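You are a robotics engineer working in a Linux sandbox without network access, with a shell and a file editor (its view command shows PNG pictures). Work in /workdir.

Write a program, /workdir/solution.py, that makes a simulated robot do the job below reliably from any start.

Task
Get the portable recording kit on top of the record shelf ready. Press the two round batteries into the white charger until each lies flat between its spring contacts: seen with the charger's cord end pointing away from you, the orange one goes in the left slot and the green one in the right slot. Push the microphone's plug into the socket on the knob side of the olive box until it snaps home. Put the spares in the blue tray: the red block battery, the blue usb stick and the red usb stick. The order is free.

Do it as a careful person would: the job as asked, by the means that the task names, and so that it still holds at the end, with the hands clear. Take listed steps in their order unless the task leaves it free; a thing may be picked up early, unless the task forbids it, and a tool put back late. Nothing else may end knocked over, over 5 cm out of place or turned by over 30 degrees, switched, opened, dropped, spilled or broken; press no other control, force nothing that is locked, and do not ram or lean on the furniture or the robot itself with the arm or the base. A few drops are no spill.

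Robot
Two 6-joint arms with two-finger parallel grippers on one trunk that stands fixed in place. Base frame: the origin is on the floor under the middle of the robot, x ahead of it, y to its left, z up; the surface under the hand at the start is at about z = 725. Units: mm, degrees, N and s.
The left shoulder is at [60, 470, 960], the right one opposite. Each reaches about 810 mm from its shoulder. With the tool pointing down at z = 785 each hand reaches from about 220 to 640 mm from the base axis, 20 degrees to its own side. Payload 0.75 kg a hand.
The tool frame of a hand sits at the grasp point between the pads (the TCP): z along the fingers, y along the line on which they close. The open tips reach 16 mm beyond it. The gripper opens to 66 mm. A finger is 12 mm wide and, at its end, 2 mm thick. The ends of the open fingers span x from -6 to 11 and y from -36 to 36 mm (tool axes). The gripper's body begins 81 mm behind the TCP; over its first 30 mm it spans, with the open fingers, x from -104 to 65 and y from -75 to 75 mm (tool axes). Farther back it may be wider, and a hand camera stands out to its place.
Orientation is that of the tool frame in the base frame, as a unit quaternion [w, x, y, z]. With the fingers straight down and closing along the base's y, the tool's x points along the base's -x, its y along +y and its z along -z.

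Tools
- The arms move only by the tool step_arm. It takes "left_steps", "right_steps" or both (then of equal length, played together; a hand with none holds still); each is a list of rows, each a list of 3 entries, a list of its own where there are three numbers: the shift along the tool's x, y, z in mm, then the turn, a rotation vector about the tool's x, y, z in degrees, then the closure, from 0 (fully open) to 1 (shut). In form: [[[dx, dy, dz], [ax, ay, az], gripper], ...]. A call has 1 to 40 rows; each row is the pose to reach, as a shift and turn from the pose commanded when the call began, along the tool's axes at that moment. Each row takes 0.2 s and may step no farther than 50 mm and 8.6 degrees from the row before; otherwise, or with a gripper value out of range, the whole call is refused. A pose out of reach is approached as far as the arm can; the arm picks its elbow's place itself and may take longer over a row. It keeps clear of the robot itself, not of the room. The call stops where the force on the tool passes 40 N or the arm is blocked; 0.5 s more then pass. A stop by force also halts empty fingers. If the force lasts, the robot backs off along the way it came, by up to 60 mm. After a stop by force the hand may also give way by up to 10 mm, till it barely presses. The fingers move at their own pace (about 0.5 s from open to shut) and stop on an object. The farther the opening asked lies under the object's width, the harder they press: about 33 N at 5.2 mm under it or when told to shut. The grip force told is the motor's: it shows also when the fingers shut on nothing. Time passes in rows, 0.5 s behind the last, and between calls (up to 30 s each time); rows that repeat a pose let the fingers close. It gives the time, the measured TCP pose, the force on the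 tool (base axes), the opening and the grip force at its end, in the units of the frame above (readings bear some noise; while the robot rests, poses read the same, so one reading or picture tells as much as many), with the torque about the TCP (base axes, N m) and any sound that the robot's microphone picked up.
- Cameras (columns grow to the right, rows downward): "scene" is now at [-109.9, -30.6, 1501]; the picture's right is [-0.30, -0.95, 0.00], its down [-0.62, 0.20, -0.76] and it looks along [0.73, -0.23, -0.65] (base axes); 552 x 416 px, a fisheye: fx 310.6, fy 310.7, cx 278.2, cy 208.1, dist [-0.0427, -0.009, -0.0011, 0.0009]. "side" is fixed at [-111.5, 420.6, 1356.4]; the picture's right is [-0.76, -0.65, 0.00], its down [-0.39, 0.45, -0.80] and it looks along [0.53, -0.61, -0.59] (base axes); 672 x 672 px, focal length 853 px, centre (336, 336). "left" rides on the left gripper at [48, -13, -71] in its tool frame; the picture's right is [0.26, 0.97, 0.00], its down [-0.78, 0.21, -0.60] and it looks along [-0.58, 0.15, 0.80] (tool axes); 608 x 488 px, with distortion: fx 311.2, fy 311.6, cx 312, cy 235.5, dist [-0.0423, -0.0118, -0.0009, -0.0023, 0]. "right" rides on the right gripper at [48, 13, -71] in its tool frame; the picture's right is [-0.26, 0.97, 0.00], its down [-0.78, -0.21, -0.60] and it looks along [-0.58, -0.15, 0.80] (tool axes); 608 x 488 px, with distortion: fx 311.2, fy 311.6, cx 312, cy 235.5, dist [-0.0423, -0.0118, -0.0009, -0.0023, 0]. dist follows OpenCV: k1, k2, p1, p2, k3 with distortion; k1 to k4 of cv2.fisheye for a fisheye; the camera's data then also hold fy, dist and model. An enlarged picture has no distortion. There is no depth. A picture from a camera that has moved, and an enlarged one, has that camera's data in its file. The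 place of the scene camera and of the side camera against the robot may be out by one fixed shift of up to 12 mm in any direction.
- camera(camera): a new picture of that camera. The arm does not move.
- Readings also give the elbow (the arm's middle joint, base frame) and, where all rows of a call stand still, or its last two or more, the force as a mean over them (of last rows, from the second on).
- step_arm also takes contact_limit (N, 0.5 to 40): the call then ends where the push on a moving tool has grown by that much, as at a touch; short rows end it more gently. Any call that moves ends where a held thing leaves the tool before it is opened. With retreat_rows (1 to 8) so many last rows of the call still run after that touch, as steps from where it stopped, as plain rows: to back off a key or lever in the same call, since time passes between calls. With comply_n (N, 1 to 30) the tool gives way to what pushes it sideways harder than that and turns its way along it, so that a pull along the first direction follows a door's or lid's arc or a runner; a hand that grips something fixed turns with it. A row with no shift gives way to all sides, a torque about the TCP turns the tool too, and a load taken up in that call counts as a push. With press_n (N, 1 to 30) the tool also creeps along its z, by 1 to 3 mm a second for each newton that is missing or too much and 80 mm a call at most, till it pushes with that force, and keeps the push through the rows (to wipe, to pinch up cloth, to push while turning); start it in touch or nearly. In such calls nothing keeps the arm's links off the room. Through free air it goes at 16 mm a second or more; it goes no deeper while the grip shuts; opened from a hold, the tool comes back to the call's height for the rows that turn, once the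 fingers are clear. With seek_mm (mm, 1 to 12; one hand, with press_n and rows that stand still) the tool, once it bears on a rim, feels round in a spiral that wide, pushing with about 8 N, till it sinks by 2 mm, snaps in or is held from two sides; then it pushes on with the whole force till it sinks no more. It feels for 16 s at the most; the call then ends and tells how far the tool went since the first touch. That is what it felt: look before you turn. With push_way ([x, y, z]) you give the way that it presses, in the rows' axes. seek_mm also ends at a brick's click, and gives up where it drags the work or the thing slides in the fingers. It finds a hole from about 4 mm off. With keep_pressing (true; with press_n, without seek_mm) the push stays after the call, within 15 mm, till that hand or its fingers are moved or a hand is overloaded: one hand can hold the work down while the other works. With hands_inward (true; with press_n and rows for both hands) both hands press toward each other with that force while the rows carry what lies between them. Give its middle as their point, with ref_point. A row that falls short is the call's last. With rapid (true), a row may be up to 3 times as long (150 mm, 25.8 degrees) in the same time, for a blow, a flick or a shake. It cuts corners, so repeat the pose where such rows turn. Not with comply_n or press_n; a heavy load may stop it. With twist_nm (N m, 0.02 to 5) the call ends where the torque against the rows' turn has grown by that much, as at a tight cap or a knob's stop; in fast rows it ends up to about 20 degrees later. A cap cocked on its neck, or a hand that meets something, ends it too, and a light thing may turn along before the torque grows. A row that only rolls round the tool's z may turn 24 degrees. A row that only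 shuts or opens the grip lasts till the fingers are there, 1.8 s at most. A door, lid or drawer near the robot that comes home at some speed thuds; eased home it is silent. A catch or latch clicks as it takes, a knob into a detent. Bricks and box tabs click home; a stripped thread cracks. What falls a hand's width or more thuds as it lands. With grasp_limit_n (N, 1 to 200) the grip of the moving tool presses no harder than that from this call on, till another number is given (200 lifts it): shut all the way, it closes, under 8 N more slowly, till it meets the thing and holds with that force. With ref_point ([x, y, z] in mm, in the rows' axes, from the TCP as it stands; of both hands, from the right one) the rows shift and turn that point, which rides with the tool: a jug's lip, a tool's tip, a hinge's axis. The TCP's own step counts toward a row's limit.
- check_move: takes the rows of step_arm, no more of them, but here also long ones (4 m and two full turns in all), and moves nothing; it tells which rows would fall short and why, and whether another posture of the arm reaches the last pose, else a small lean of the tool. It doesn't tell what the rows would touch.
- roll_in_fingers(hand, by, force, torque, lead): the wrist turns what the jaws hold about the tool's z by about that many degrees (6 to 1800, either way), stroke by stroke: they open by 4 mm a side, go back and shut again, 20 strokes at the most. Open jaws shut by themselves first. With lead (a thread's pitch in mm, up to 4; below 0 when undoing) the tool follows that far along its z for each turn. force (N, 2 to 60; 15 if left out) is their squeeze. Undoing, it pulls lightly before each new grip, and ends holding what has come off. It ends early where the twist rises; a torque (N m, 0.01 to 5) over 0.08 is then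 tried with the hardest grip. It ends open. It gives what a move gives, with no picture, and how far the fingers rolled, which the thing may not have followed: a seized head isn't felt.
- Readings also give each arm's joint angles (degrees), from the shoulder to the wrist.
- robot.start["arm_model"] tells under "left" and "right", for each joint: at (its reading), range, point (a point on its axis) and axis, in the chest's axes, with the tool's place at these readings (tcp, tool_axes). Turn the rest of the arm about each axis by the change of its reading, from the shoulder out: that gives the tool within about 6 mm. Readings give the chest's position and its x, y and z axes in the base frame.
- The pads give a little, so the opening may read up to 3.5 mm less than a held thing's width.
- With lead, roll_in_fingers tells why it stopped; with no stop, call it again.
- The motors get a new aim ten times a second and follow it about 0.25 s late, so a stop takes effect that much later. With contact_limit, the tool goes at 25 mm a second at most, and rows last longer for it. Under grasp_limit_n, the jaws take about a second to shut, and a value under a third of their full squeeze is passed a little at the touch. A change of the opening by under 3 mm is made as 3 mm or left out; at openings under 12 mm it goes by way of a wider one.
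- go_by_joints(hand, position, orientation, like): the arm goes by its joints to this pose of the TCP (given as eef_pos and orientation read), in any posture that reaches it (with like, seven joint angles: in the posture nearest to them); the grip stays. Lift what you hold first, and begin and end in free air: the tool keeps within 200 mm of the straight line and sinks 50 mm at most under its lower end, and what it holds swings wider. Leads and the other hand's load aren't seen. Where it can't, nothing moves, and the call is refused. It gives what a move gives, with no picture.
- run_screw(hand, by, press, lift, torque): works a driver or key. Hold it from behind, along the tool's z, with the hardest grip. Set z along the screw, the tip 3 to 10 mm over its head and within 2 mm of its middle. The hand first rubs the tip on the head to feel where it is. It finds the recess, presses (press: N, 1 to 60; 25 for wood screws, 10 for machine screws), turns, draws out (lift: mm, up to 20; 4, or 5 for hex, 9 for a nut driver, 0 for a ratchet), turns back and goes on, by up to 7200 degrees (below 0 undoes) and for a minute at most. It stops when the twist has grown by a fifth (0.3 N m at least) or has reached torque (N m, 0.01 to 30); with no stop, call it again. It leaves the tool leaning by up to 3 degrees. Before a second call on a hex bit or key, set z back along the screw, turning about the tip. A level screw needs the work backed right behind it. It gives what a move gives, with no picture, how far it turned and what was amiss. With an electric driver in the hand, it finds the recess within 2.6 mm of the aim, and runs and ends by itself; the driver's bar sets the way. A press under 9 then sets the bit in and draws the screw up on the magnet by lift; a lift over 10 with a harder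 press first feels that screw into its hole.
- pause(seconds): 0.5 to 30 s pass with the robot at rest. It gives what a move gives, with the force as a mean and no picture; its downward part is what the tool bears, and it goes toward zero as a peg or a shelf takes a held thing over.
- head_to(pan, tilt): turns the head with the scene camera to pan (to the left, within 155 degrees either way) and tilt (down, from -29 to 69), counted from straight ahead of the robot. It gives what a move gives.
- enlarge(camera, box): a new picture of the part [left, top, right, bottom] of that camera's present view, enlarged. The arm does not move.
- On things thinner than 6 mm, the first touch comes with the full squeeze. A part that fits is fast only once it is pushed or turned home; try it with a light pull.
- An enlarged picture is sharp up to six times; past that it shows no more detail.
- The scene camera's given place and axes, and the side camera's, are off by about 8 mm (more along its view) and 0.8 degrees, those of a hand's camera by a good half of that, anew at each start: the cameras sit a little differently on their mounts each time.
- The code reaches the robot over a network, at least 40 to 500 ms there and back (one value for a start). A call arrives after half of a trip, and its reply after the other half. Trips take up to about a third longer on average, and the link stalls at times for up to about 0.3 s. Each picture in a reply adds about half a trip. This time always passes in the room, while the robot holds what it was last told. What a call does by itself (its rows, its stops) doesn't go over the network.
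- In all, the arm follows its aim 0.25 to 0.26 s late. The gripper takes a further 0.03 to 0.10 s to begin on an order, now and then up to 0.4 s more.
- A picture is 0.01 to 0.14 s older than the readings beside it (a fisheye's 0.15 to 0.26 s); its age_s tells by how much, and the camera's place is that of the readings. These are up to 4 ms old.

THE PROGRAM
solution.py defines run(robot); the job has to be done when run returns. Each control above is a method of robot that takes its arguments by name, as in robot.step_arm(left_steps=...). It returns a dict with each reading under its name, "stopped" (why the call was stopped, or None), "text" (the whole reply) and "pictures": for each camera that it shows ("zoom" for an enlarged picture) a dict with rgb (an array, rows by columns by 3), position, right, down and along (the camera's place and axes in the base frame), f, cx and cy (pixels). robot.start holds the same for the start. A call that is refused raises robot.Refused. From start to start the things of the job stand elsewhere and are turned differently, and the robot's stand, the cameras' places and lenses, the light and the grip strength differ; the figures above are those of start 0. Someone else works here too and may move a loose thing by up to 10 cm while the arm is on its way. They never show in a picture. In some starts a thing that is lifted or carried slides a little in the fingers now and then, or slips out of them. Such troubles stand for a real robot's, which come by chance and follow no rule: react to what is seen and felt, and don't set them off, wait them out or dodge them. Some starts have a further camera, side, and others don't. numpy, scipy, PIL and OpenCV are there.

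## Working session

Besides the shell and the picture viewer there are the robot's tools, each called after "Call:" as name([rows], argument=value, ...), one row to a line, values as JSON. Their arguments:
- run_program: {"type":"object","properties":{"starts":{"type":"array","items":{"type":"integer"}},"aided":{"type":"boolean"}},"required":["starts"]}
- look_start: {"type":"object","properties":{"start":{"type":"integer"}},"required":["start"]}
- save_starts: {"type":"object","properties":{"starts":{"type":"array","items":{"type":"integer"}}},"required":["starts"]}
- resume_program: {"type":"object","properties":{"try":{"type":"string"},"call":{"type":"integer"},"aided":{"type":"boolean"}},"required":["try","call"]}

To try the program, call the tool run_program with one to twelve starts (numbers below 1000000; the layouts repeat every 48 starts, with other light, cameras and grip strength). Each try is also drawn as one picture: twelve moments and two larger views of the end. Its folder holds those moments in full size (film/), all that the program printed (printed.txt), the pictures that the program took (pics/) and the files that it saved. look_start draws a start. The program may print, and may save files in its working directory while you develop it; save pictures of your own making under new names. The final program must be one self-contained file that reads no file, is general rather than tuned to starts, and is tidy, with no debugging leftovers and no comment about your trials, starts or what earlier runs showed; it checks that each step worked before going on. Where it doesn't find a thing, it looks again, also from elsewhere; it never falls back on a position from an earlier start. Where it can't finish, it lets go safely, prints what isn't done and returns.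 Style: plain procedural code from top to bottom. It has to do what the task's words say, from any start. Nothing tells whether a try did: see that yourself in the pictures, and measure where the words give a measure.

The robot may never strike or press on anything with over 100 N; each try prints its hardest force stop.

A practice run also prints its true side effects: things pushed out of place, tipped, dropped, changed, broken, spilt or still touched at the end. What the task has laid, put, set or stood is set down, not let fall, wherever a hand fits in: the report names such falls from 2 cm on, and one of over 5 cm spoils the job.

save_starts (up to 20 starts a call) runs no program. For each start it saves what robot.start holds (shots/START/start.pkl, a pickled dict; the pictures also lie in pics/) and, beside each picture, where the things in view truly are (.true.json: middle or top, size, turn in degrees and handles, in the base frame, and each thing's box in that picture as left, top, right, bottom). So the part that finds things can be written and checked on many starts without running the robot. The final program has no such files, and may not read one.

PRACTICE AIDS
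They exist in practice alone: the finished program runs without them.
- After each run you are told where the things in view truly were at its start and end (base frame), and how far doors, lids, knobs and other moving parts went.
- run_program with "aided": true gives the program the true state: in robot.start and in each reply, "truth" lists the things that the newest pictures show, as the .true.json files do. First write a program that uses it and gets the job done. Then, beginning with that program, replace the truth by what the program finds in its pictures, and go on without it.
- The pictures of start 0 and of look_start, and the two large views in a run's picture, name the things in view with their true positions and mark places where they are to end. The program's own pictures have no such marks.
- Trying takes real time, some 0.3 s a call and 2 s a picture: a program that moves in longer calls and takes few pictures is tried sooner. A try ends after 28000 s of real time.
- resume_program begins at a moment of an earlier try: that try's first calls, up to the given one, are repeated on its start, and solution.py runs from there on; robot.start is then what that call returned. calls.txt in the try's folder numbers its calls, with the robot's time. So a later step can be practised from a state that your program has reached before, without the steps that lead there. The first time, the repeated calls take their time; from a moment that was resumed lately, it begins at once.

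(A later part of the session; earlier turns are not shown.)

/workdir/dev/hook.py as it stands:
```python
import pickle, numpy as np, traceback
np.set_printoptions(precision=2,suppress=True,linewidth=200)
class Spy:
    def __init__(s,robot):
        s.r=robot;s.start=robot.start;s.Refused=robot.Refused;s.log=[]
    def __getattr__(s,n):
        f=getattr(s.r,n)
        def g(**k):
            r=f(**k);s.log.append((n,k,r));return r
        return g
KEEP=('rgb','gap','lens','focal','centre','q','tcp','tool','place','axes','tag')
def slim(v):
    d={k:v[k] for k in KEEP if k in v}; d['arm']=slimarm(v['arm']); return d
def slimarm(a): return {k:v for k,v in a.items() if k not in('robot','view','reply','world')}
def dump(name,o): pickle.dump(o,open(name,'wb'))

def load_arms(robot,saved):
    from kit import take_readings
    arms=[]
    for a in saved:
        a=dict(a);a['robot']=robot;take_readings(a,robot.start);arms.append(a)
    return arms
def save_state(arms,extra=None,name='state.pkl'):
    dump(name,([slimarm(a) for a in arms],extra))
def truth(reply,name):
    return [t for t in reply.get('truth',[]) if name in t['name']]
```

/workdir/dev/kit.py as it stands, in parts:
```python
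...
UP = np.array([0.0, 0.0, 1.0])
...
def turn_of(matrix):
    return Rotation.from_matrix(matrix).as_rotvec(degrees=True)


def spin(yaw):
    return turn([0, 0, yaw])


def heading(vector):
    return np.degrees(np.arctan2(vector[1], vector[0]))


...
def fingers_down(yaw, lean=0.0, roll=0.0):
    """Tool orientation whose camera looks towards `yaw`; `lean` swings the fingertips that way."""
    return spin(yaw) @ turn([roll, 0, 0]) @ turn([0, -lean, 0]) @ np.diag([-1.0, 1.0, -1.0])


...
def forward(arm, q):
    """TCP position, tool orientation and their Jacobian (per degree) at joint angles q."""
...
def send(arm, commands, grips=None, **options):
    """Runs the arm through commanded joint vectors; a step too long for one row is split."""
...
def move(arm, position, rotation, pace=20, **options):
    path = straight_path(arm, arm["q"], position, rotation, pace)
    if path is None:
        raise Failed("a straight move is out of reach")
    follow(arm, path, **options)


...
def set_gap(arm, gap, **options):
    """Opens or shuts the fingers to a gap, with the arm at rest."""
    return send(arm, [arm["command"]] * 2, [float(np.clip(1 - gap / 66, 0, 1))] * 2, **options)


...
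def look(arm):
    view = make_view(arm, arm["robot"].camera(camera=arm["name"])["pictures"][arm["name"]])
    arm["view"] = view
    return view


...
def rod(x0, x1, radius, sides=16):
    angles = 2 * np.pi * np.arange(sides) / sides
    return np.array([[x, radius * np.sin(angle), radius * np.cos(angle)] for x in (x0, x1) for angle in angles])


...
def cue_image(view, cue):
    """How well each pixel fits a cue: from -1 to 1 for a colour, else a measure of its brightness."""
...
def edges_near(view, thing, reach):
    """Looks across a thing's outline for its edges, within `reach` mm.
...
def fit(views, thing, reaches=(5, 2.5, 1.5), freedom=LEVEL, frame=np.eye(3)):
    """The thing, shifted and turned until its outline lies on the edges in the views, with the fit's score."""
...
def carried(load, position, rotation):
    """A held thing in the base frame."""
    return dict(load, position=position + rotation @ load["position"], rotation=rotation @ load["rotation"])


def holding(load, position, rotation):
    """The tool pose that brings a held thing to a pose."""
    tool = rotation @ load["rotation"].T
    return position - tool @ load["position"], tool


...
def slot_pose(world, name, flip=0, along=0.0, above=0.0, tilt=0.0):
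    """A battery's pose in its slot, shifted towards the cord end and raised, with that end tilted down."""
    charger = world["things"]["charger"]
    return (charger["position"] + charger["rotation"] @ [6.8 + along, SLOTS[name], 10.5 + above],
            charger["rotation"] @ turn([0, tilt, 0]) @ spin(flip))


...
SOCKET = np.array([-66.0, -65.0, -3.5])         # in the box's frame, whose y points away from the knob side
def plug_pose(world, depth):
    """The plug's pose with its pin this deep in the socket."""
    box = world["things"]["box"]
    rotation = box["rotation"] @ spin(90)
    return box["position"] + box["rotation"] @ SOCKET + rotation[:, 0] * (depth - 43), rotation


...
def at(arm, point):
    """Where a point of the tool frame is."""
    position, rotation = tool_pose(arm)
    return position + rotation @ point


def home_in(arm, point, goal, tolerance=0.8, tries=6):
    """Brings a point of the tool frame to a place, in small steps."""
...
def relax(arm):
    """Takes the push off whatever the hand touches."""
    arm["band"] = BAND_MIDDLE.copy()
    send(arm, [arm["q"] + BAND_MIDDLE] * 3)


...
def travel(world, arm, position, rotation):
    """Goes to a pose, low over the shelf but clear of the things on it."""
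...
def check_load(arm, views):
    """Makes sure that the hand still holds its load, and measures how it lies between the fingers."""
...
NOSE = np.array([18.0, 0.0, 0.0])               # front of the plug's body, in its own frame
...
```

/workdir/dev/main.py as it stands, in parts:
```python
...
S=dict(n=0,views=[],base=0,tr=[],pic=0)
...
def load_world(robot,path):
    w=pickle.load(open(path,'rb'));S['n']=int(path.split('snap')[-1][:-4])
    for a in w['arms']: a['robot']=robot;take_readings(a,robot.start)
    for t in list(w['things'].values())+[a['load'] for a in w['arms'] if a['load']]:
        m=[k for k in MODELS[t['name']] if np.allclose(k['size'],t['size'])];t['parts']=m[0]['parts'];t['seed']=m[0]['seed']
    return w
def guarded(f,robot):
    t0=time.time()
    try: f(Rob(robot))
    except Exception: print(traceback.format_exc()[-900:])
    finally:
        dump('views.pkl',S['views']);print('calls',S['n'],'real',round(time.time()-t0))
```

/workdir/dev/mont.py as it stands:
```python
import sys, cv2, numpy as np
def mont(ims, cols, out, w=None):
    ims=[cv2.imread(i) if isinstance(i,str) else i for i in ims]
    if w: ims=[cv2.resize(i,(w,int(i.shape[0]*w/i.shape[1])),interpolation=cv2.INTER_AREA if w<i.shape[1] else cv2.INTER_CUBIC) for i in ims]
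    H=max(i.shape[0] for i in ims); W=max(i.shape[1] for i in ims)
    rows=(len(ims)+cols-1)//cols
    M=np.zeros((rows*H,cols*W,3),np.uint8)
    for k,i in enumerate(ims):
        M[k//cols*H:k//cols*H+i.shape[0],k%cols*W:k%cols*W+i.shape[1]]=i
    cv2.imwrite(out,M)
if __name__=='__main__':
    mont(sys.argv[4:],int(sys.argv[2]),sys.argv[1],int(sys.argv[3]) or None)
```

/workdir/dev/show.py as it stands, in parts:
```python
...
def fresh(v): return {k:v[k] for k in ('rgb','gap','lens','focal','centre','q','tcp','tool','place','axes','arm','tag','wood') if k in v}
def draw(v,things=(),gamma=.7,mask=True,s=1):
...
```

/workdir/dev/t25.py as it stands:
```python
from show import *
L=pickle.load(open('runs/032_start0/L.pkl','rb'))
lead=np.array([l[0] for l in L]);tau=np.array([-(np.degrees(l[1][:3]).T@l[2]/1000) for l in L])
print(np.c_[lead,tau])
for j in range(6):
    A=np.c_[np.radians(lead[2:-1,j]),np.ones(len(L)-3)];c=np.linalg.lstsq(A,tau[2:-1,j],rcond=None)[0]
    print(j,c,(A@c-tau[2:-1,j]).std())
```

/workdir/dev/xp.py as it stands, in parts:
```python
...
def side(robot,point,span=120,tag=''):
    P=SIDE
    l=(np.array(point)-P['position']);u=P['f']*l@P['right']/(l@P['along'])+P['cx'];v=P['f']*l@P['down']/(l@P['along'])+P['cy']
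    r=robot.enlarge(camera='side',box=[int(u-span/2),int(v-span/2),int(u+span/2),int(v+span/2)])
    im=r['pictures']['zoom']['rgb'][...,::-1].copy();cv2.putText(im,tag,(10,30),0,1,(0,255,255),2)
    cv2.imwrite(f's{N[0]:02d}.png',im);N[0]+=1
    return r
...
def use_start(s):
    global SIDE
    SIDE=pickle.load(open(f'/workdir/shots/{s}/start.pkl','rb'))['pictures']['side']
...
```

Call:
resume_program(try="028_start0", call=226, aided=true)

```text
start 0: the program ran to its end; ended at 534 s after 15 calls; force stops 1, the hardest at 40 N; side effects: interface was pushed out of place; mic plug is still touched; picture: runs/032_start0/film.png
truly, at the start (base frame, mm): rechargeable battery middle [361.0, -87.0, 732.0], turned 101.0 degrees; first charger slot top [449.0, -57.0, 743.0], turned 90.0 degrees; rechargeable battery middle [301.0, -62.0, 732.0], turned 154.0 degrees; second charger slot top [411.0, -57.0, 743.0], turned 90.0 degrees; usb stick middle [351.0, 140.0, 729.0], turned 90.0 degrees; blue battery tray middle [451.0, 119.0, 732.0], turned -109.0 degrees; usb stick middle [571.0, 70.0, 729.0], turned 90.0 degrees; block battery middle [293.0, 178.0, 749.0], turned -24.0 degrees; microphone plug middle [358.0, -200.0, 731.0], turned 90.0 degrees; interface input socket middle [457.0, -164.0, 748.0], turned -90.0 degrees; battery charger middle [430.0, -50.0, 739.0], turned 180.0 degrees; interface gain knob middle [449.0, -200.0, 748.0], turned to 135.0 degrees (shut 0.0, open 270.0); interface volume knob middle [449.0, -280.0, 753.0], turned to 135.0 degrees (shut 0.0, open 270.0); olive audio interface middle [520.0, -230.0, 751.0], turned -90.0 degrees; microphone cord middle [419.0, -322.0, 742.0]; charger mains cord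 middle [542.0, -115.0, 729.0]
truly, at the end (base frame, mm): rechargeable battery middle [448.0, -59.0, 750.0], turned -89.0 degrees; first charger slot top [449.0, -59.0, 743.0], turned 90.0 degrees; rechargeable battery middle [412.0, -59.0, 750.0], turned -90.0 degrees; second charger slot top [411.0, -59.0, 743.0], turned 90.0 degrees; usb stick middle [442.0, 84.0, 733.0], turned -109.0 degrees; blue battery tray middle [451.0, 119.0, 732.0], turned -109.0 degrees; usb stick middle [465.0, 153.0, 733.0], turned -108.0 degrees; block battery middle [465.0, 117.0, 753.0], turned 131.0 degrees; microphone plug middle [503.0, -161.0, 746.0], turned -89.0 degrees; interface input socket middle [523.0, -161.0, 747.0], turned -90.0 degrees; interface gain knob middle [514.0, -197.0, 747.0], turned to 135.0 degrees (shut 0.0, open 270.0); charger mains cord middle [544.0, -116.0, 729.0]; olive audio interface middle [585.0, -227.0, 751.0], turned -90.0 degrees; interface volume knob middle [514.0, -277.0, 752.0], turned to 135.0 degrees (shut 0.0, open 270.0); battery charger middle [430.0, -52.0, 739.0], turned -180.0 degrees; charger mains plug middle [594.0, -50.0, 736.0], turned 90.0 degrees
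truly, parts that move: interface gain knob turns from 0 (shut) to 270 (open) degrees: 135 at the start, 135 to 135 on the way, 135 at the end; interface volume knob turns from 0 (shut) to 270 (open) degrees: 135 at the start, 135 to 135 on the way, 135 at the end
2 [-0.07 -0.34 -0.89  0.33  0.13 -0.25] [-13.7  -9.9   3.5] [ 0.22 -0.28  0.1 ] [ 514.95 -162.2   746.99]
4 [-0.08 -0.36 -0.92  0.25  0.14 -0.21] [-14.1  -9.7   4.2] [ 0.18 -0.29  0.14] [ 516.55 -162.03  746.61]
6 [-0.21 -0.37 -0.98  0.17 -0.07 -0.28] [-17.3 -12.1   4.6] [ 0.16 -0.29  0.1 ] [ 516.86 -161.68  745.95]
8 [-0.33 -0.2  -1.28  0.16 -0.02 -0.44] [-18.6 -12.1   5.3] [ 0.13 -0.31  0.05] [ 517.17 -161.38  746.02]
10 [-0.43 -0.29 -1.1  -0.01 -0.17 -0.5 ] [-20.2 -12.8   6.4] [ 0.14 -0.26  0.06] [ 518.62 -160.1   745.77]
12 [-0.57 -0.25 -1.17 -0.1  -0.45 -0.56] [-23.1 -14.    9.3] [ 0.17 -0.32  0.04] [ 518.78 -159.8   745.49]
14 [-0.71 -0.13 -1.37 -0.19 -0.6  -0.62] [-26.6 -15.6  10.1] [ 0.16 -0.33  0.03] [ 518.81 -159.42  745.46]
16 [-0.81 -0.28 -1.31 -0.27 -0.85 -0.67] [-29.7 -16.9  11.3] [ 0.15 -0.29  0.03] [ 519.36 -159.16  744.  ]
   # 240 step_arm None snap
18 [-0.84 -0.13 -1.45 -0.36 -1.11 -0.63] [-31.3 -18.8  12.3] [ 0.14 -0.31  0.01] [ 520.07 -159.59  744.45]
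   # 241 step_arm stopped in row 2 (right hand): the force on the tool passed its limit at 40 N (the readings are from after the stop); the commanded pose is now the measured one None
20 [0. 0. 0. 0. 0. 0.] [3.3 2.9 2.9] [ 0.1   0.11 -0.04] [ 519.83 -159.7   744.5 ]
calls 241 real 77
```

```bash
cd /workdir && python3 dev/t25.py
```

```text
[[ -0.07  -0.34  -0.89   0.33   0.13  -0.25   0.28  -1.68  -5.5   -0.46  -3.32  -0.16]
 [ -0.08  -0.36  -0.92   0.25   0.14  -0.21   0.08  -1.33  -5.35  -0.49  -3.31  -0.16]
 [ -0.21  -0.37  -0.98   0.17  -0.07  -0.28   0.19  -1.98  -6.77  -0.6   -4.13  -0.2 ]
 [ -0.33  -0.2   -1.28   0.16  -0.02  -0.44  -0.21  -1.81  -6.94  -0.7   -4.28  -0.2 ]
 [ -0.43  -0.29  -1.1   -0.01  -0.17  -0.5   -0.39  -1.56  -7.23  -0.76  -4.57  -0.21]
 [ -0.57  -0.25  -1.17  -0.1   -0.45  -0.56  -0.75  -0.61  -7.5   -0.85  -5.05  -0.23]
 [ -0.71  -0.13  -1.37  -0.19  -0.6   -0.62  -1.11  -0.96  -8.68  -1.05  -5.77  -0.26]
 [ -0.81  -0.28  -1.31  -0.27  -0.85  -0.67  -1.47  -1.03  -9.55  -1.21  -6.39  -0.28]
 [ -0.84  -0.13  -1.45  -0.36  -1.11  -0.63  -1.07  -0.99 -10.16  -1.16  -6.9   -0.31]
 [  0.     0.     0.     0.     0.     0.    -0.31   2.55   2.53   0.19   1.06   0.05]]
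0 [133.17   0.61] 0.13401272139603757
1 [155.07  -0.64] 0.41121851424837197
2 [380.04   0.09] 0.7342684235504966
3 [63.99 -0.81] 0.06522999634122821
4 [148.57  -4.09] 0.12382957946276231
5 [14.91 -0.11] 0.023448095868407764
```

```bash
cd /workdir && cat > solution.py <<'E'
import sys
sys.path.insert(0,'/workdir/dev')
from main import *
def bear(arm,base,point,force):
    _,R,J=forward(arm,arm['q']+arm['offset'])
    J=J[:3]+np.radians(np.cross(J[3:].T,R@point).T)
    return kit.send(arm,[base+0.38*np.degrees(J.T@force)/1000]*3)
def tru():
    T=[x for x in S['tr'] if x['name']=='microphone plug'];K=[x for x in S['tr'] if 'input socket' in x['name']]
    return [(x['centre'],x['yaw'],x['tilt']) for x in T+K]
def job(robot):
    w=load_world(robot,'/workdir/runs/028_start0/snap226.pkl')
    arm=w['arms'][1]
    position, rotation = plug_pose(w, -14)
    way = rotation[:, 0]
    travel(w, arm, *holding(arm["load"], position - 15 * way + 10 * UP, rotation))
    move(arm, *holding(arm["load"], position, rotation), pace=6)
    kit.check_load(arm,[kit.look(arm)])
    load=arm['load'];nose = load["position"] + load["rotation"] @ NOSE
    for off in (5.5,4,2.5,0):
        o=rotation[:,1]*off
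        move(arm, *holding(arm["load"], plug_pose(w,10)[0]+o, rotation), pace=4,learn=False)
        move(arm, *holding(arm["load"], plug_pose(w,18)[0]+o, rotation), pace=3)
        for d in (21,24,26): home_in(arm, nose, plug_pose(w, d)[0] + rotation @ NOSE+o, 0.9, 3)
        base=arm['command'].copy()
        print('off',off,arm['force'],at(arm,nose),tru())
        for F in (8,14,18,22,26):
            r=bear(arm,base,nose,F*way)
            print(F,arm['force'],at(arm,nose),tru())
            if r['stopped'] or r.get('heard'): break
        relax(arm)
        if r.get('heard'): break
def run(robot):
    guarded(job,robot)
E
```

```text
(no output)
```

Call:
resume_program(try="028_start0", call=226, aided=true)

```text
start 0: the program ran to its end; ended at 580 s after 48 calls; force stops 2, the hardest at 40 N; side effects: interface was pushed out of place; mic plug is still touched; picture: runs/033_start0/film.png
truly, at the start (base frame, mm): rechargeable battery middle [361.0, -87.0, 732.0], turned 101.0 degrees; first charger slot top [449.0, -57.0, 743.0], turned 90.0 degrees; rechargeable battery middle [301.0, -62.0, 732.0], turned 154.0 degrees; second charger slot top [411.0, -57.0, 743.0], turned 90.0 degrees; usb stick middle [351.0, 140.0, 729.0], turned 90.0 degrees; blue battery tray middle [451.0, 119.0, 732.0], turned -109.0 degrees; usb stick middle [571.0, 70.0, 729.0], turned 90.0 degrees; block battery middle [293.0, 178.0, 749.0], turned -24.0 degrees; microphone plug middle [358.0, -200.0, 731.0], turned 90.0 degrees; interface input socket middle [457.0, -164.0, 748.0], turned -90.0 degrees; battery charger middle [430.0, -50.0, 739.0], turned 180.0 degrees; interface gain knob middle [449.0, -200.0, 748.0], turned to 135.0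 degrees (shut 0.0, open 270.0); interface volume knob middle [449.0, -280.0, 753.0], turned to 135.0 degrees (shut 0.0, open 270.0); olive audio interface middle [520.0, -230.0, 751.0], turned -90.0 degrees; microphone cord middle [419.0, -322.0, 742.0]; charger mains cord middle [542.0, -115.0, 729.0]
truly, at the end (base frame, mm): rechargeable battery middle [448.0, -59.0, 750.0], turned -89.0 degrees; first charger slot top [449.0, -59.0, 743.0], turned 90.0 degrees; rechargeable battery middle [412.0, -59.0, 750.0], turned -90.0 degrees; second charger slot top [411.0, -59.0, 743.0], turned 90.0 degrees; usb stick middle [442.0, 84.0, 733.0], turned -109.0 degrees; blue battery tray middle [451.0, 119.0, 732.0], turned -109.0 degrees; usb stick middle [465.0, 153.0, 733.0], turned -108.0 degrees; block battery middle [465.0, 117.0, 753.0], turned 131.0 degrees; microphone plug middle [502.0, -159.0, 749.0], turned -91.0 degrees; interface input socket middle [522.0, -159.0, 749.0], turned -90.0 degrees; interface gain knob middle [514.0, -195.0, 749.0], turned to 135.0 degrees (shut 0.0, open 270.0); charger mains cord middle [544.0, -116.0, 729.0]; olive audio interface middle [585.0, -226.0, 752.0], turned -90.0 degrees; interface volume knob middle [513.0, -275.0, 754.0], turned to 135.0 degrees (shut 0.0, open 270.0); battery charger middle [430.0, -52.0, 739.0], turned -180.0 degrees; charger mains plug middle [594.0, -50.0, 736.0], turned 90.0 degrees
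truly, parts that move: interface gain knob turns from 0 (shut) to 270 (open) degrees: 135 at the start, 135 to 135 on the way, 135 at the end; interface volume knob turns from 0 (shut) to 270 (open) degrees: 135 at the start, 135 to 135 on the way, 135 at the end
   230 load 0.48 [ 0.65 -0.   13.63] moved [ 0.07 -0.    0.04] [ 0.03 -1.68  0.15] err [-1.16  0.12 -0.35 -0.81] gap 10.5
off 5.5 [-14.8 -13.3   4. ] [ 517.7  -155.25  749.24] [([501.0, -156.0, 750.0], -89.0, 88), ([521.0, -163.0, 747.0], -88.0, 90)]
8 [-18.4  -9.2   1.9] [ 519.88 -152.76  752.08] [([503.0, -154.0, 752.0], -89.0, 88), ([523.0, -161.0, 747.0], -90.0, 90)]
14 [-29.9 -14.1   1.4] [ 519.85 -152.53  752.95] [([503.0, -154.0, 754.0], -90.0, 88), ([522.0, -161.0, 748.0], -90.0, 89)]
18 [-27.3  -8.5   1.5] [ 519.99 -151.86  753.03] [([503.0, -153.0, 754.0], -90.0, 88), ([522.0, -160.0, 748.0], -90.0, 89)]
   # 244 step_arm stopped in row 2 (right hand): the force on the tool passed its limit at 40 N (the readings are from after the stop); the commanded pose is now the measured one None
22 [ 0.8 -0.7  1.9] [ 519.89 -151.41  754.15] [([503.0, -152.0, 755.0], -91.0, 88), ([522.0, -160.0, 747.0], -90.0, 90)]
off 4 [-11.1  -7.9   1.2] [ 517.5  -156.72  748.37] [([500.0, -158.0, 749.0], -88.0, 90), ([522.0, -160.0, 747.0], -90.0, 90)]
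8 [-22.  -11.    0.5] [ 519.86 -156.1   751.12] [([503.0, -157.0, 751.0], -89.0, 89), ([522.0, -160.0, 747.0], -90.0, 90)]
14 [-28.5 -12.4  -0.4] [ 520.06 -155.98  751.31] [([503.0, -157.0, 752.0], -89.0, 89), ([522.0, -160.0, 747.0], -90.0, 90)]
18 [-24.8  -4.8   0.5] [ 520.27 -155.74  751.52] [([503.0, -157.0, 752.0], -90.0, 89), ([522.0, -160.0, 748.0], -90.0, 90)]
   # 260 step_arm stopped in row 3 (right hand): the force on the tool passed its limit at 40 N (the readings are from after the stop); the commanded pose is now the measured one None
22 [-3.3 -2.4  0.1] [ 519.92 -155.07  752.1 ] [([503.0, -156.0, 753.0], -91.0, 89), ([522.0, -159.0, 747.0], -91.0, 90)]
off 2.5 [-13.4 -10.1   4.2] [ 516.09 -158.15  747.05] [([499.0, -159.0, 747.0], -89.0, 90), ([522.0, -159.0, 747.0], -91.0, 90)]
8 [-11.   -1.7   1.7] [ 518.39 -158.16  748.27] [([501.0, -159.0, 748.0], -89.0, 90), ([522.0, -159.0, 748.0], -91.0, 90)]
14 [-19.5  -5.4   0.1] [ 518.56 -158.04  748.24] [([502.0, -159.0, 748.0], -89.0, 90), ([522.0, -159.0, 748.0], -91.0, 90)]
   # 273 step_arm None snap
18 [-37.  -15.    0.7] [ 520.03 -158.1   749.08] [([503.0, -159.0, 749.0], -90.0, 89), ([522.0, -159.0, 749.0], -90.0, 89)]
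calls 274 real 139
```

```bash
cd /workdir && cat > dev/t24.py <<'E'
from show import *
V=[fresh(v) for v in pickle.load(open('runs/028_start0/views.pkl','rb'))[-4:]]
raw=pickle.load(open('runs/028_start0/views.pkl','rb'))[-1]
w=pickle.load(open('runs/028_start0/snap226.pkl','rb'))
box=w['things']['box'];load=w['arms'][1]['load']
R=box['rotation']@spin(90);p=box['position']+box['rotation']@SOCKET
sock=dict(name='socket',size=np.array([3,13,13.]),position=p,rotation=R,parts=[('darker',rod(0,0,3.2)),('lighter',rod(0,2.5,6.6,6))])
print(p)
a=fit([V[1]],sock,(6,4,2.5,1.5,1,.6),(5,5,.01,.01,.01,.01),R);print(a['position'],a['score'],a['doubt'])
b=fit([V[3]],a,(6,4,2.5,1.5,1,.6),(5,5,5,.01,.01,.01),R);print(b['position'],b['score'],b['doubt'])
plug=carried(load,V[0]['tcp'],V[0]['tool']);print(plug['position'])
ims=[draw(V[0],[plug,a],s=2)[200:1000-200+200,300:1000],draw(V[1],[plug,a],s=2),draw(V[3],[plug,b],s=2)]
cv2.imwrite('/tmp/m.png',np.hstack([im[:776] if k==0 else im[:776,:1000] for k,im in enumerate(ims)]))
E
python3 dev/t24.py
```

```text
[ 515.18 -160.93  747.28]
[ 516.98 -162.6   747.28] 0.7647058823529411 0.5420790797963742
[ 517.58 -162.36  747.31] 0.7333333333333333 4.457701540876255
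[ 458.56 -163.32  745.62]
```

View /tmp/m.png

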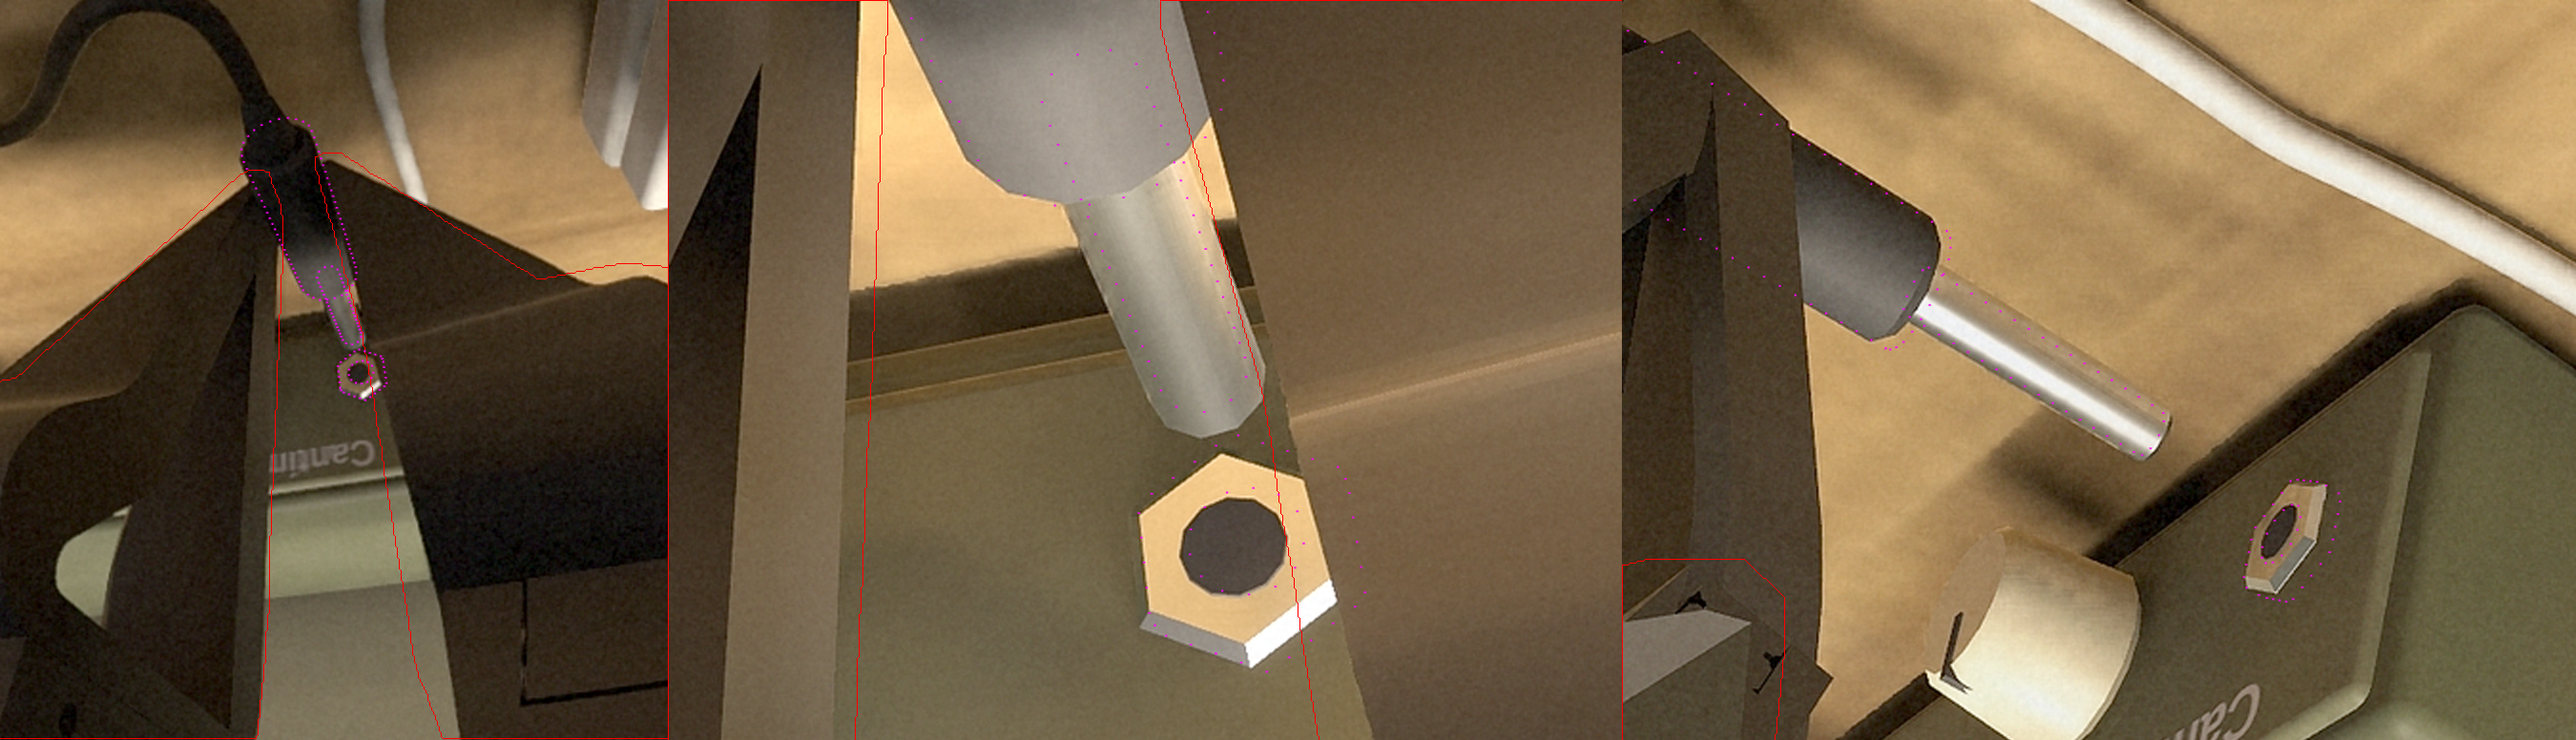

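```bash
cd /workdir && cat > dev/t24.py <<'E'
from show import *
V=[fresh(v) for v in pickle.load(open('runs/028_start0/views.pkl','rb'))[-4:]]
w=pickle.load(open('runs/028_start0/snap226.pkl','rb'))
box=w['things']['box'];load=w['arms'][1]['load']
R=box['rotation']@spin(90);p=box['position']+box['rotation']@SOCKET
def sk(rh,rn,th): return dict(name='socket',size=np.array([3,13,13.]),position=p,rotation=R,parts=[('darker',rod(0,0,rh)),('lighter',rod(0,th,rn,6))])
res=[]
for rh in (2.5,2.7,2.9,3.1):
  for rn in (5.4,5.7,6,6.3):
    for th in (1.5,2,2.5,3):
        a=fit([V[1]],sk(rh,rn,th),(6,4,2.5,1.5,1,.6),(5,5,.01,.01,.01,.01),R);b=fit([V[3]],a,(2.5,1.5,1,.6),(5,5,5,.01,.01,.01),R)
        E=np.r_[edges_near(V[1],a,.8),edges_near(V[3],b,.8)]
        res.append((np.abs(E[:,6]).mean(),rh,rn,th,*a['position'],*b['position']))
res=np.array(sorted(res));print(res[:6])
a=fit([V[1]],sk(*res[0,1:4]),(6,4,2.5,1.5,1,.6),(5,5,.01,.01,.01,.01),R);b=fit([V[3]],a,(2.5,1.5,1,.6),(5,5,5,.01,.01,.01),R)
plug=carried(load,V[0]['tcp'],V[0]['tool'])
plug['parts']=[("grey", rod(-18, 18, 5.9)), ("grey", rod(18, 43, 3))]
for vs in ([V[0]],[V[1]],V[:2],[V[3]],[V[0],V[1],V[3]]):
    t=fit(vs,plug,(4,2.5,1.5,1,.6),(3,.5,2,1,6,1),V[0]['tool']);print((t['position']-plug['position'])@R,turn_of(R.T@t['rotation']),t['score'])
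ims=[draw(V[0],[t,a],s=2)[200:1000-200+200,300:1000],draw(V[1],[t,a],s=2),draw(V[3],[t,b],s=2)]
cv2.imwrite('/tmp/m.png',np.hstack([im[:776] if k==0 else im[:776,:1000] for k,im in enumerate(ims)]))
cv2.imwrite('/tmp/m2.png',np.hstack([cue_image(v,'grey')*127+128 for v in (V[1],V[3])]+[cue_image(V[0],'grey')[:486]*127+128]))
E
python3 dev/t24.py
```

```text
[[   0.15    2.9     5.7     3.    517.32 -163.4   747.28  517.56 -162.82  746.78]
 [   0.16    2.9     5.7     1.5   517.29 -163.38  747.28  517.54 -162.82  746.83]
 [   0.16    3.1     5.7     3.    517.35 -163.39  747.28  517.59 -162.85  746.75]
 [   0.17    3.1     6.      1.5   517.64 -163.18  747.28  517.58 -163.02  746.89]
 [   0.17    2.9     6.      1.5   517.63 -163.2   747.28  517.56 -163.02  746.87]
 [   0.17    3.1     5.7     1.5   517.31 -163.35  747.28  517.57 -162.86  746.81]]
[ 0.28  0.05 -0.  ] [-0.24 -0.94  0.08] 0.57
[ 0.17 -0.02  0.24] [-0.24 -0.37  0.1 ] 0.6222222222222222
[0.16 0.02 0.04] [-0.24 -0.74  0.08] 0.6174863387978142
[-0.94  0.   -0.39] [-0.24  0.21  0.07] 0.3443708609271523
[ 0.21 -0.07 -0.16] [-0.24  0.64 -0.12] 0.44376899696048633[ WARN:0@1.206] global loadsave.cpp:1063 imwrite_ Unsupported depth image for selected encoder is fallbacked to CV_8U.
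```

View /tmp/m.png

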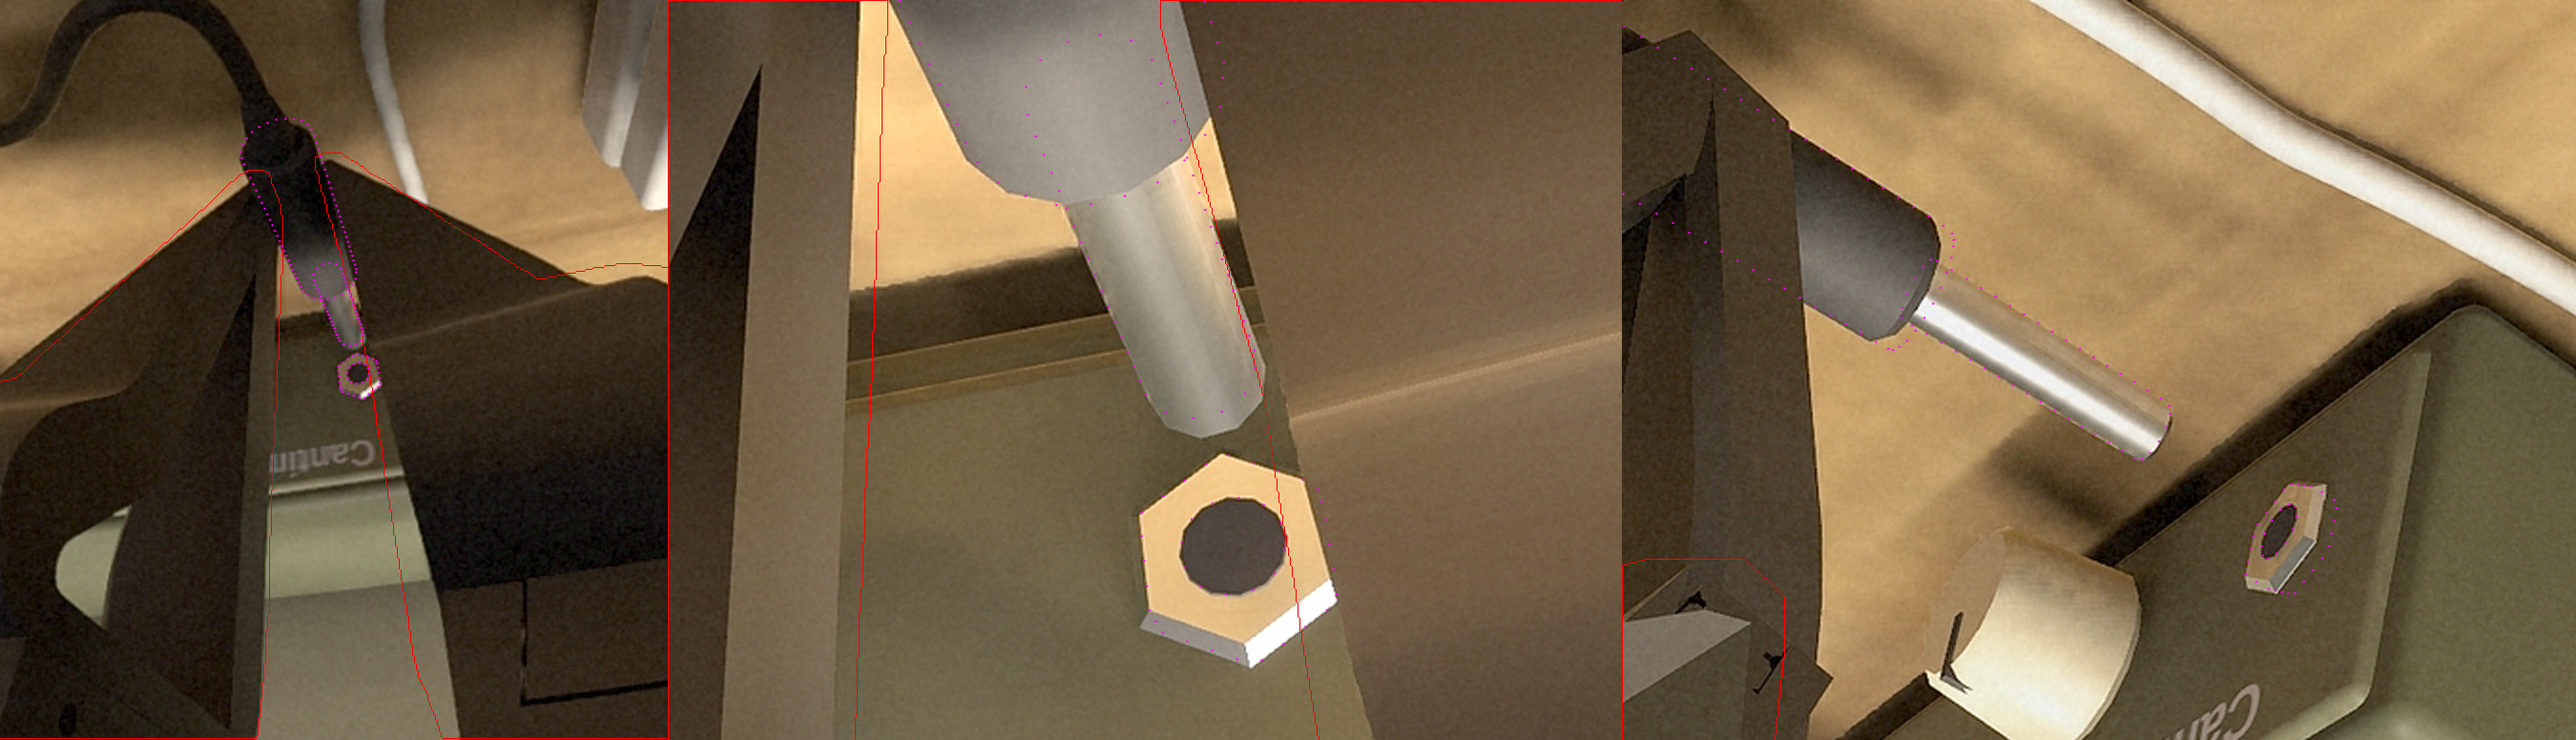

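View /tmp/m2.png

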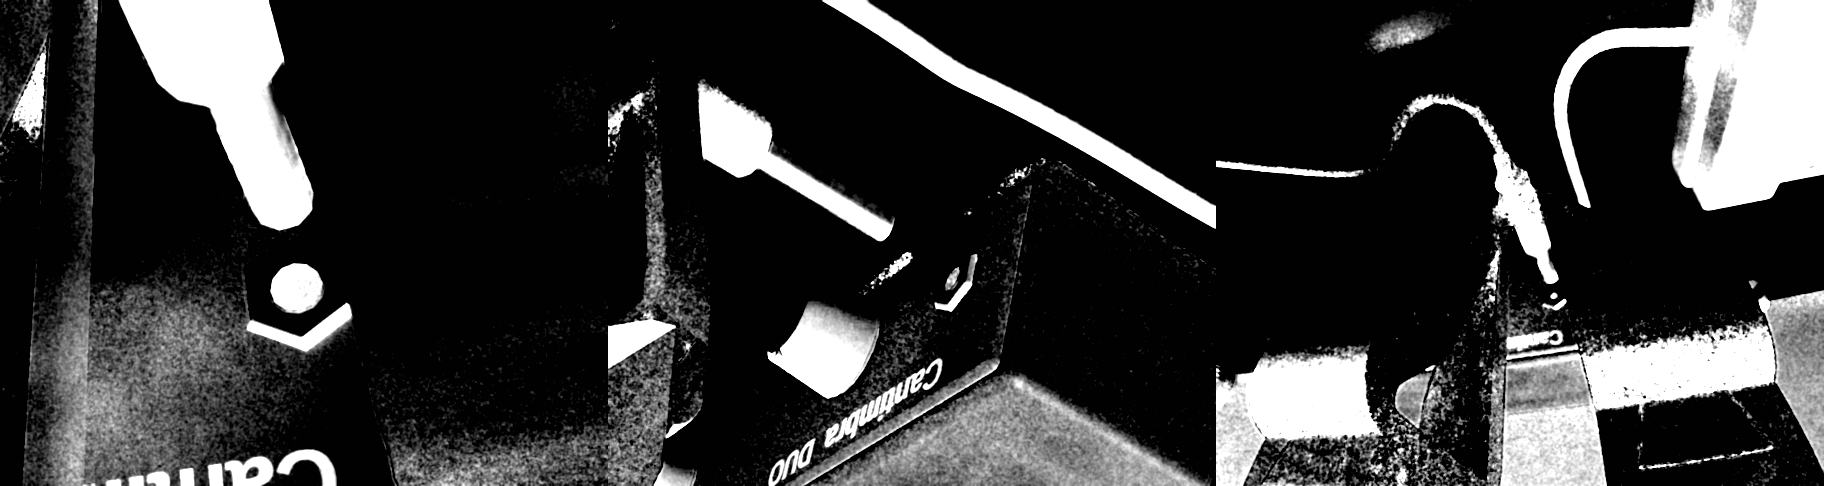

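```bash
cd /workdir && cat > solution.py <<'E'
import sys
sys.path.insert(0,'/workdir/dev')
from main import *
import xp
def bear(arm,base,point,force):
    _,R,J=forward(arm,arm['q']+arm['offset'])
    J=J[:3]+np.radians(np.cross(J[3:].T,R@point).T)
    return kit.send(arm,[base+0.38*np.degrees(J.T@force)/1000]*4)
def tru():
    T=[x for x in S['tr'] if 'rechargeable' in x['name'] or 'battery charger' in x['name']]
    return [(x['centre'],x['yaw'],x['tilt']) for x in T]
def job(robot):
    xp.use_start(0)
    w=load_world(robot,'/workdir/runs/028_start0/snap114.pkl')
    arm=w['arms'][1]
    tip=np.array([4.5,0,16.])
    for name,extra in(('green battery',0),('orange battery',90)):
        p,R=slot_pose(w,name)
        rot=fingers_down(heading(R[:,0])+180-extra,0)
        top=p+7*UP
        set_gap(arm,0)
        travel(w,arm,top+30*UP-rot@tip,rot)
        kit.look(arm)
        move(arm,top+8*UP-rot@tip,rot,pace=6)
        home_in(arm,tip,top+4*UP,0.8)
        home_in(arm,tip,top-1*UP,1.2,3)
        base=arm['command'].copy()
        print(name,arm['force'],at(arm,tip),tru())
        for F in (6,12,18,24,28,32,36):
            r=bear(arm,base,tip,-F*UP)
            print(F,arm['force'],at(arm,tip),tru())
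            if r['stopped'] or r.get('heard'): break
        xp.side(robot,top,110,name)
        relax(arm)
        move(arm,top+35*UP-rot@tip,rot,pace=6,learn=False)
    xp.side(robot,top,110,name)
def run(robot):
    guarded(job,robot)
E
```

```text
(no output)
```

Call:
resume_program(try="028_start0", call=114, aided=true)

```text
start 0: the program ran to its end; ended at 293 s after 29 calls; force stops 4, the hardest at 49 N; side effects: none; picture: runs/034_start0/film.png
truly, at the start (base frame, mm): rechargeable battery middle [361.0, -87.0, 732.0], turned 101.0 degrees; first charger slot top [449.0, -57.0, 743.0], turned 90.0 degrees; rechargeable battery middle [301.0, -62.0, 732.0], turned 154.0 degrees; second charger slot top [411.0, -57.0, 743.0], turned 90.0 degrees; usb stick middle [351.0, 140.0, 729.0], turned 90.0 degrees; blue battery tray middle [451.0, 119.0, 732.0], turned -109.0 degrees; usb stick middle [571.0, 70.0, 729.0], turned 90.0 degrees; block battery middle [293.0, 178.0, 749.0], turned -24.0 degrees; microphone plug middle [358.0, -200.0, 731.0], turned 90.0 degrees; interface input socket middle [457.0, -164.0, 748.0], turned -90.0 degrees; battery charger middle [430.0, -50.0, 739.0], turned 180.0 degrees; interface gain knob middle [449.0, -200.0, 748.0], turned to 135.0 degrees (shut 0.0, open 270.0); interface volume knob middle [449.0, -280.0, 753.0], turned to 135.0 degrees (shut 0.0, open 270.0); olive audio interface middle [520.0, -230.0, 751.0], turned -90.0 degrees; microphone cord middle [419.0, -322.0, 742.0]; charger mains cord middle [542.0, -115.0, 729.0]
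truly, at the end (base frame, mm): rechargeable battery middle [451.0, -58.0, 750.0], turned -89.0 degrees; first charger slot top [453.0, -58.0, 743.0], turned 91.0 degrees; rechargeable battery middle [414.0, -58.0, 750.0], turned -89.0 degrees; second charger slot top [415.0, -59.0, 743.0], turned 91.0 degrees; usb stick middle [351.0, 140.0, 729.0], turned 90.0 degrees; blue battery tray middle [451.0, 119.0, 732.0], turned -109.0 degrees; usb stick middle [571.0, 70.0, 729.0], turned 90.0 degrees; block battery middle [293.0, 178.0, 749.0], turned -24.0 degrees; microphone plug middle [358.0, -200.0, 731.0], turned 90.0 degrees; interface input socket middle [457.0, -164.0, 748.0], turned -90.0 degrees; battery charger middle [434.0, -52.0, 739.0], turned -179.0 degrees; charger mains cord middle [543.0, -116.0, 729.0]; interface gain knob middle [449.0, -200.0, 748.0], turned to 135.0 degrees (shut 0.0, open 270.0); charger mains plug middle [594.0, -50.0, 736.0], turned 90.0 degrees; olive audio interface middle [520.0, -230.0, 751.0], turned -90.0 degrees; interface volume knob middle [449.0, -280.0, 753.0], turned to 135.0 degrees (shut 0.0, open 270.0)
truly, parts that move: interface gain knob turns from 0 (shut) to 270 (open) degrees: 135 at the start, 135 to 135 on the way, 135 at the end; interface volume knob turns from 0 (shut) to 270 (open) degrees: 135 at the start, 135 to 135 on the way, 135 at the end
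green battery [ 7.5  9.8 10. ] [410.08 -59.41 756.36] [([448.0, -59.0, 750.0], -89.0, 0), ([412.0, -59.0, 750.0], -90.0, 0), ([430.0, -52.0, 739.0], -180.0, 0)]
6 [10.2 11.3 18.2] [409.38 -59.56 756.04] [([448.0, -59.0, 750.0], -89.0, 0), ([412.0, -59.0, 750.0], -90.0, 4), ([430.0, -52.0, 739.0], -180.0, 0)]
12 [-0.6  1.4 20.5] [403.4  -61.72 747.43] [([448.0, -59.0, 750.0], -89.0, 0), ([413.0, -59.0, 750.0], -90.0, 66), ([430.0, -52.0, 739.0], -180.0, 0)]
18 [ 4.8  7.8 28.6] [403.52 -61.85 747.48] [([448.0, -59.0, 750.0], -89.0, 0), ([413.0, -59.0, 750.0], -90.0, 66), ([430.0, -52.0, 739.0], -180.0, 0)]
   # 125 step_arm stopped in row 3 (right hand): the force on the tool passed its limit at 40 N (the readings are from after the stop); the commanded pose is now the measured one None
24 [0.5 0.  0. ] [402.85 -61.32 747.64] [([451.0, -57.0, 750.0], -89.0, 14), ([414.0, -59.0, 750.0], -90.0, 85), ([434.0, -52.0, 739.0], -179.0, 0)]
orange battery [17.6 16.4  6.2] [447.44 -58.89 756.59] [([452.0, -57.0, 750.0], -89.0, 1), ([414.0, -58.0, 750.0], -89.0, 90), ([434.0, -52.0, 739.0], -179.0, 0)]
6 [14.8 15.  14.7] [447.28 -59.05 756.51] [([452.0, -57.0, 750.0], -89.0, 1), ([414.0, -58.0, 750.0], -89.0, 90), ([434.0, -52.0, 739.0], -179.0, 0)]
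12 [-10.2 -10.5  20.6] [446.03 -59.65 756.48] [([451.0, -58.0, 750.0], -89.0, 4), ([414.0, -58.0, 750.0], -89.0, 90), ([434.0, -52.0, 739.0], -179.0, 0)]
   # 139 step_arm stopped in row 3 (right hand): the force on the tool passed its limit at 40 N (the readings are from after the stop); the commanded pose is now the measured one None
18 [-12.  -12.7   0.4] [446.19 -59.58 756.78] [([451.0, -58.0, 750.0], -89.0, 1), ([414.0, -58.0, 750.0], -89.0, 90), ([434.0, -52.0, 739.0], -179.0, 0)]
calls 143 real 75
```

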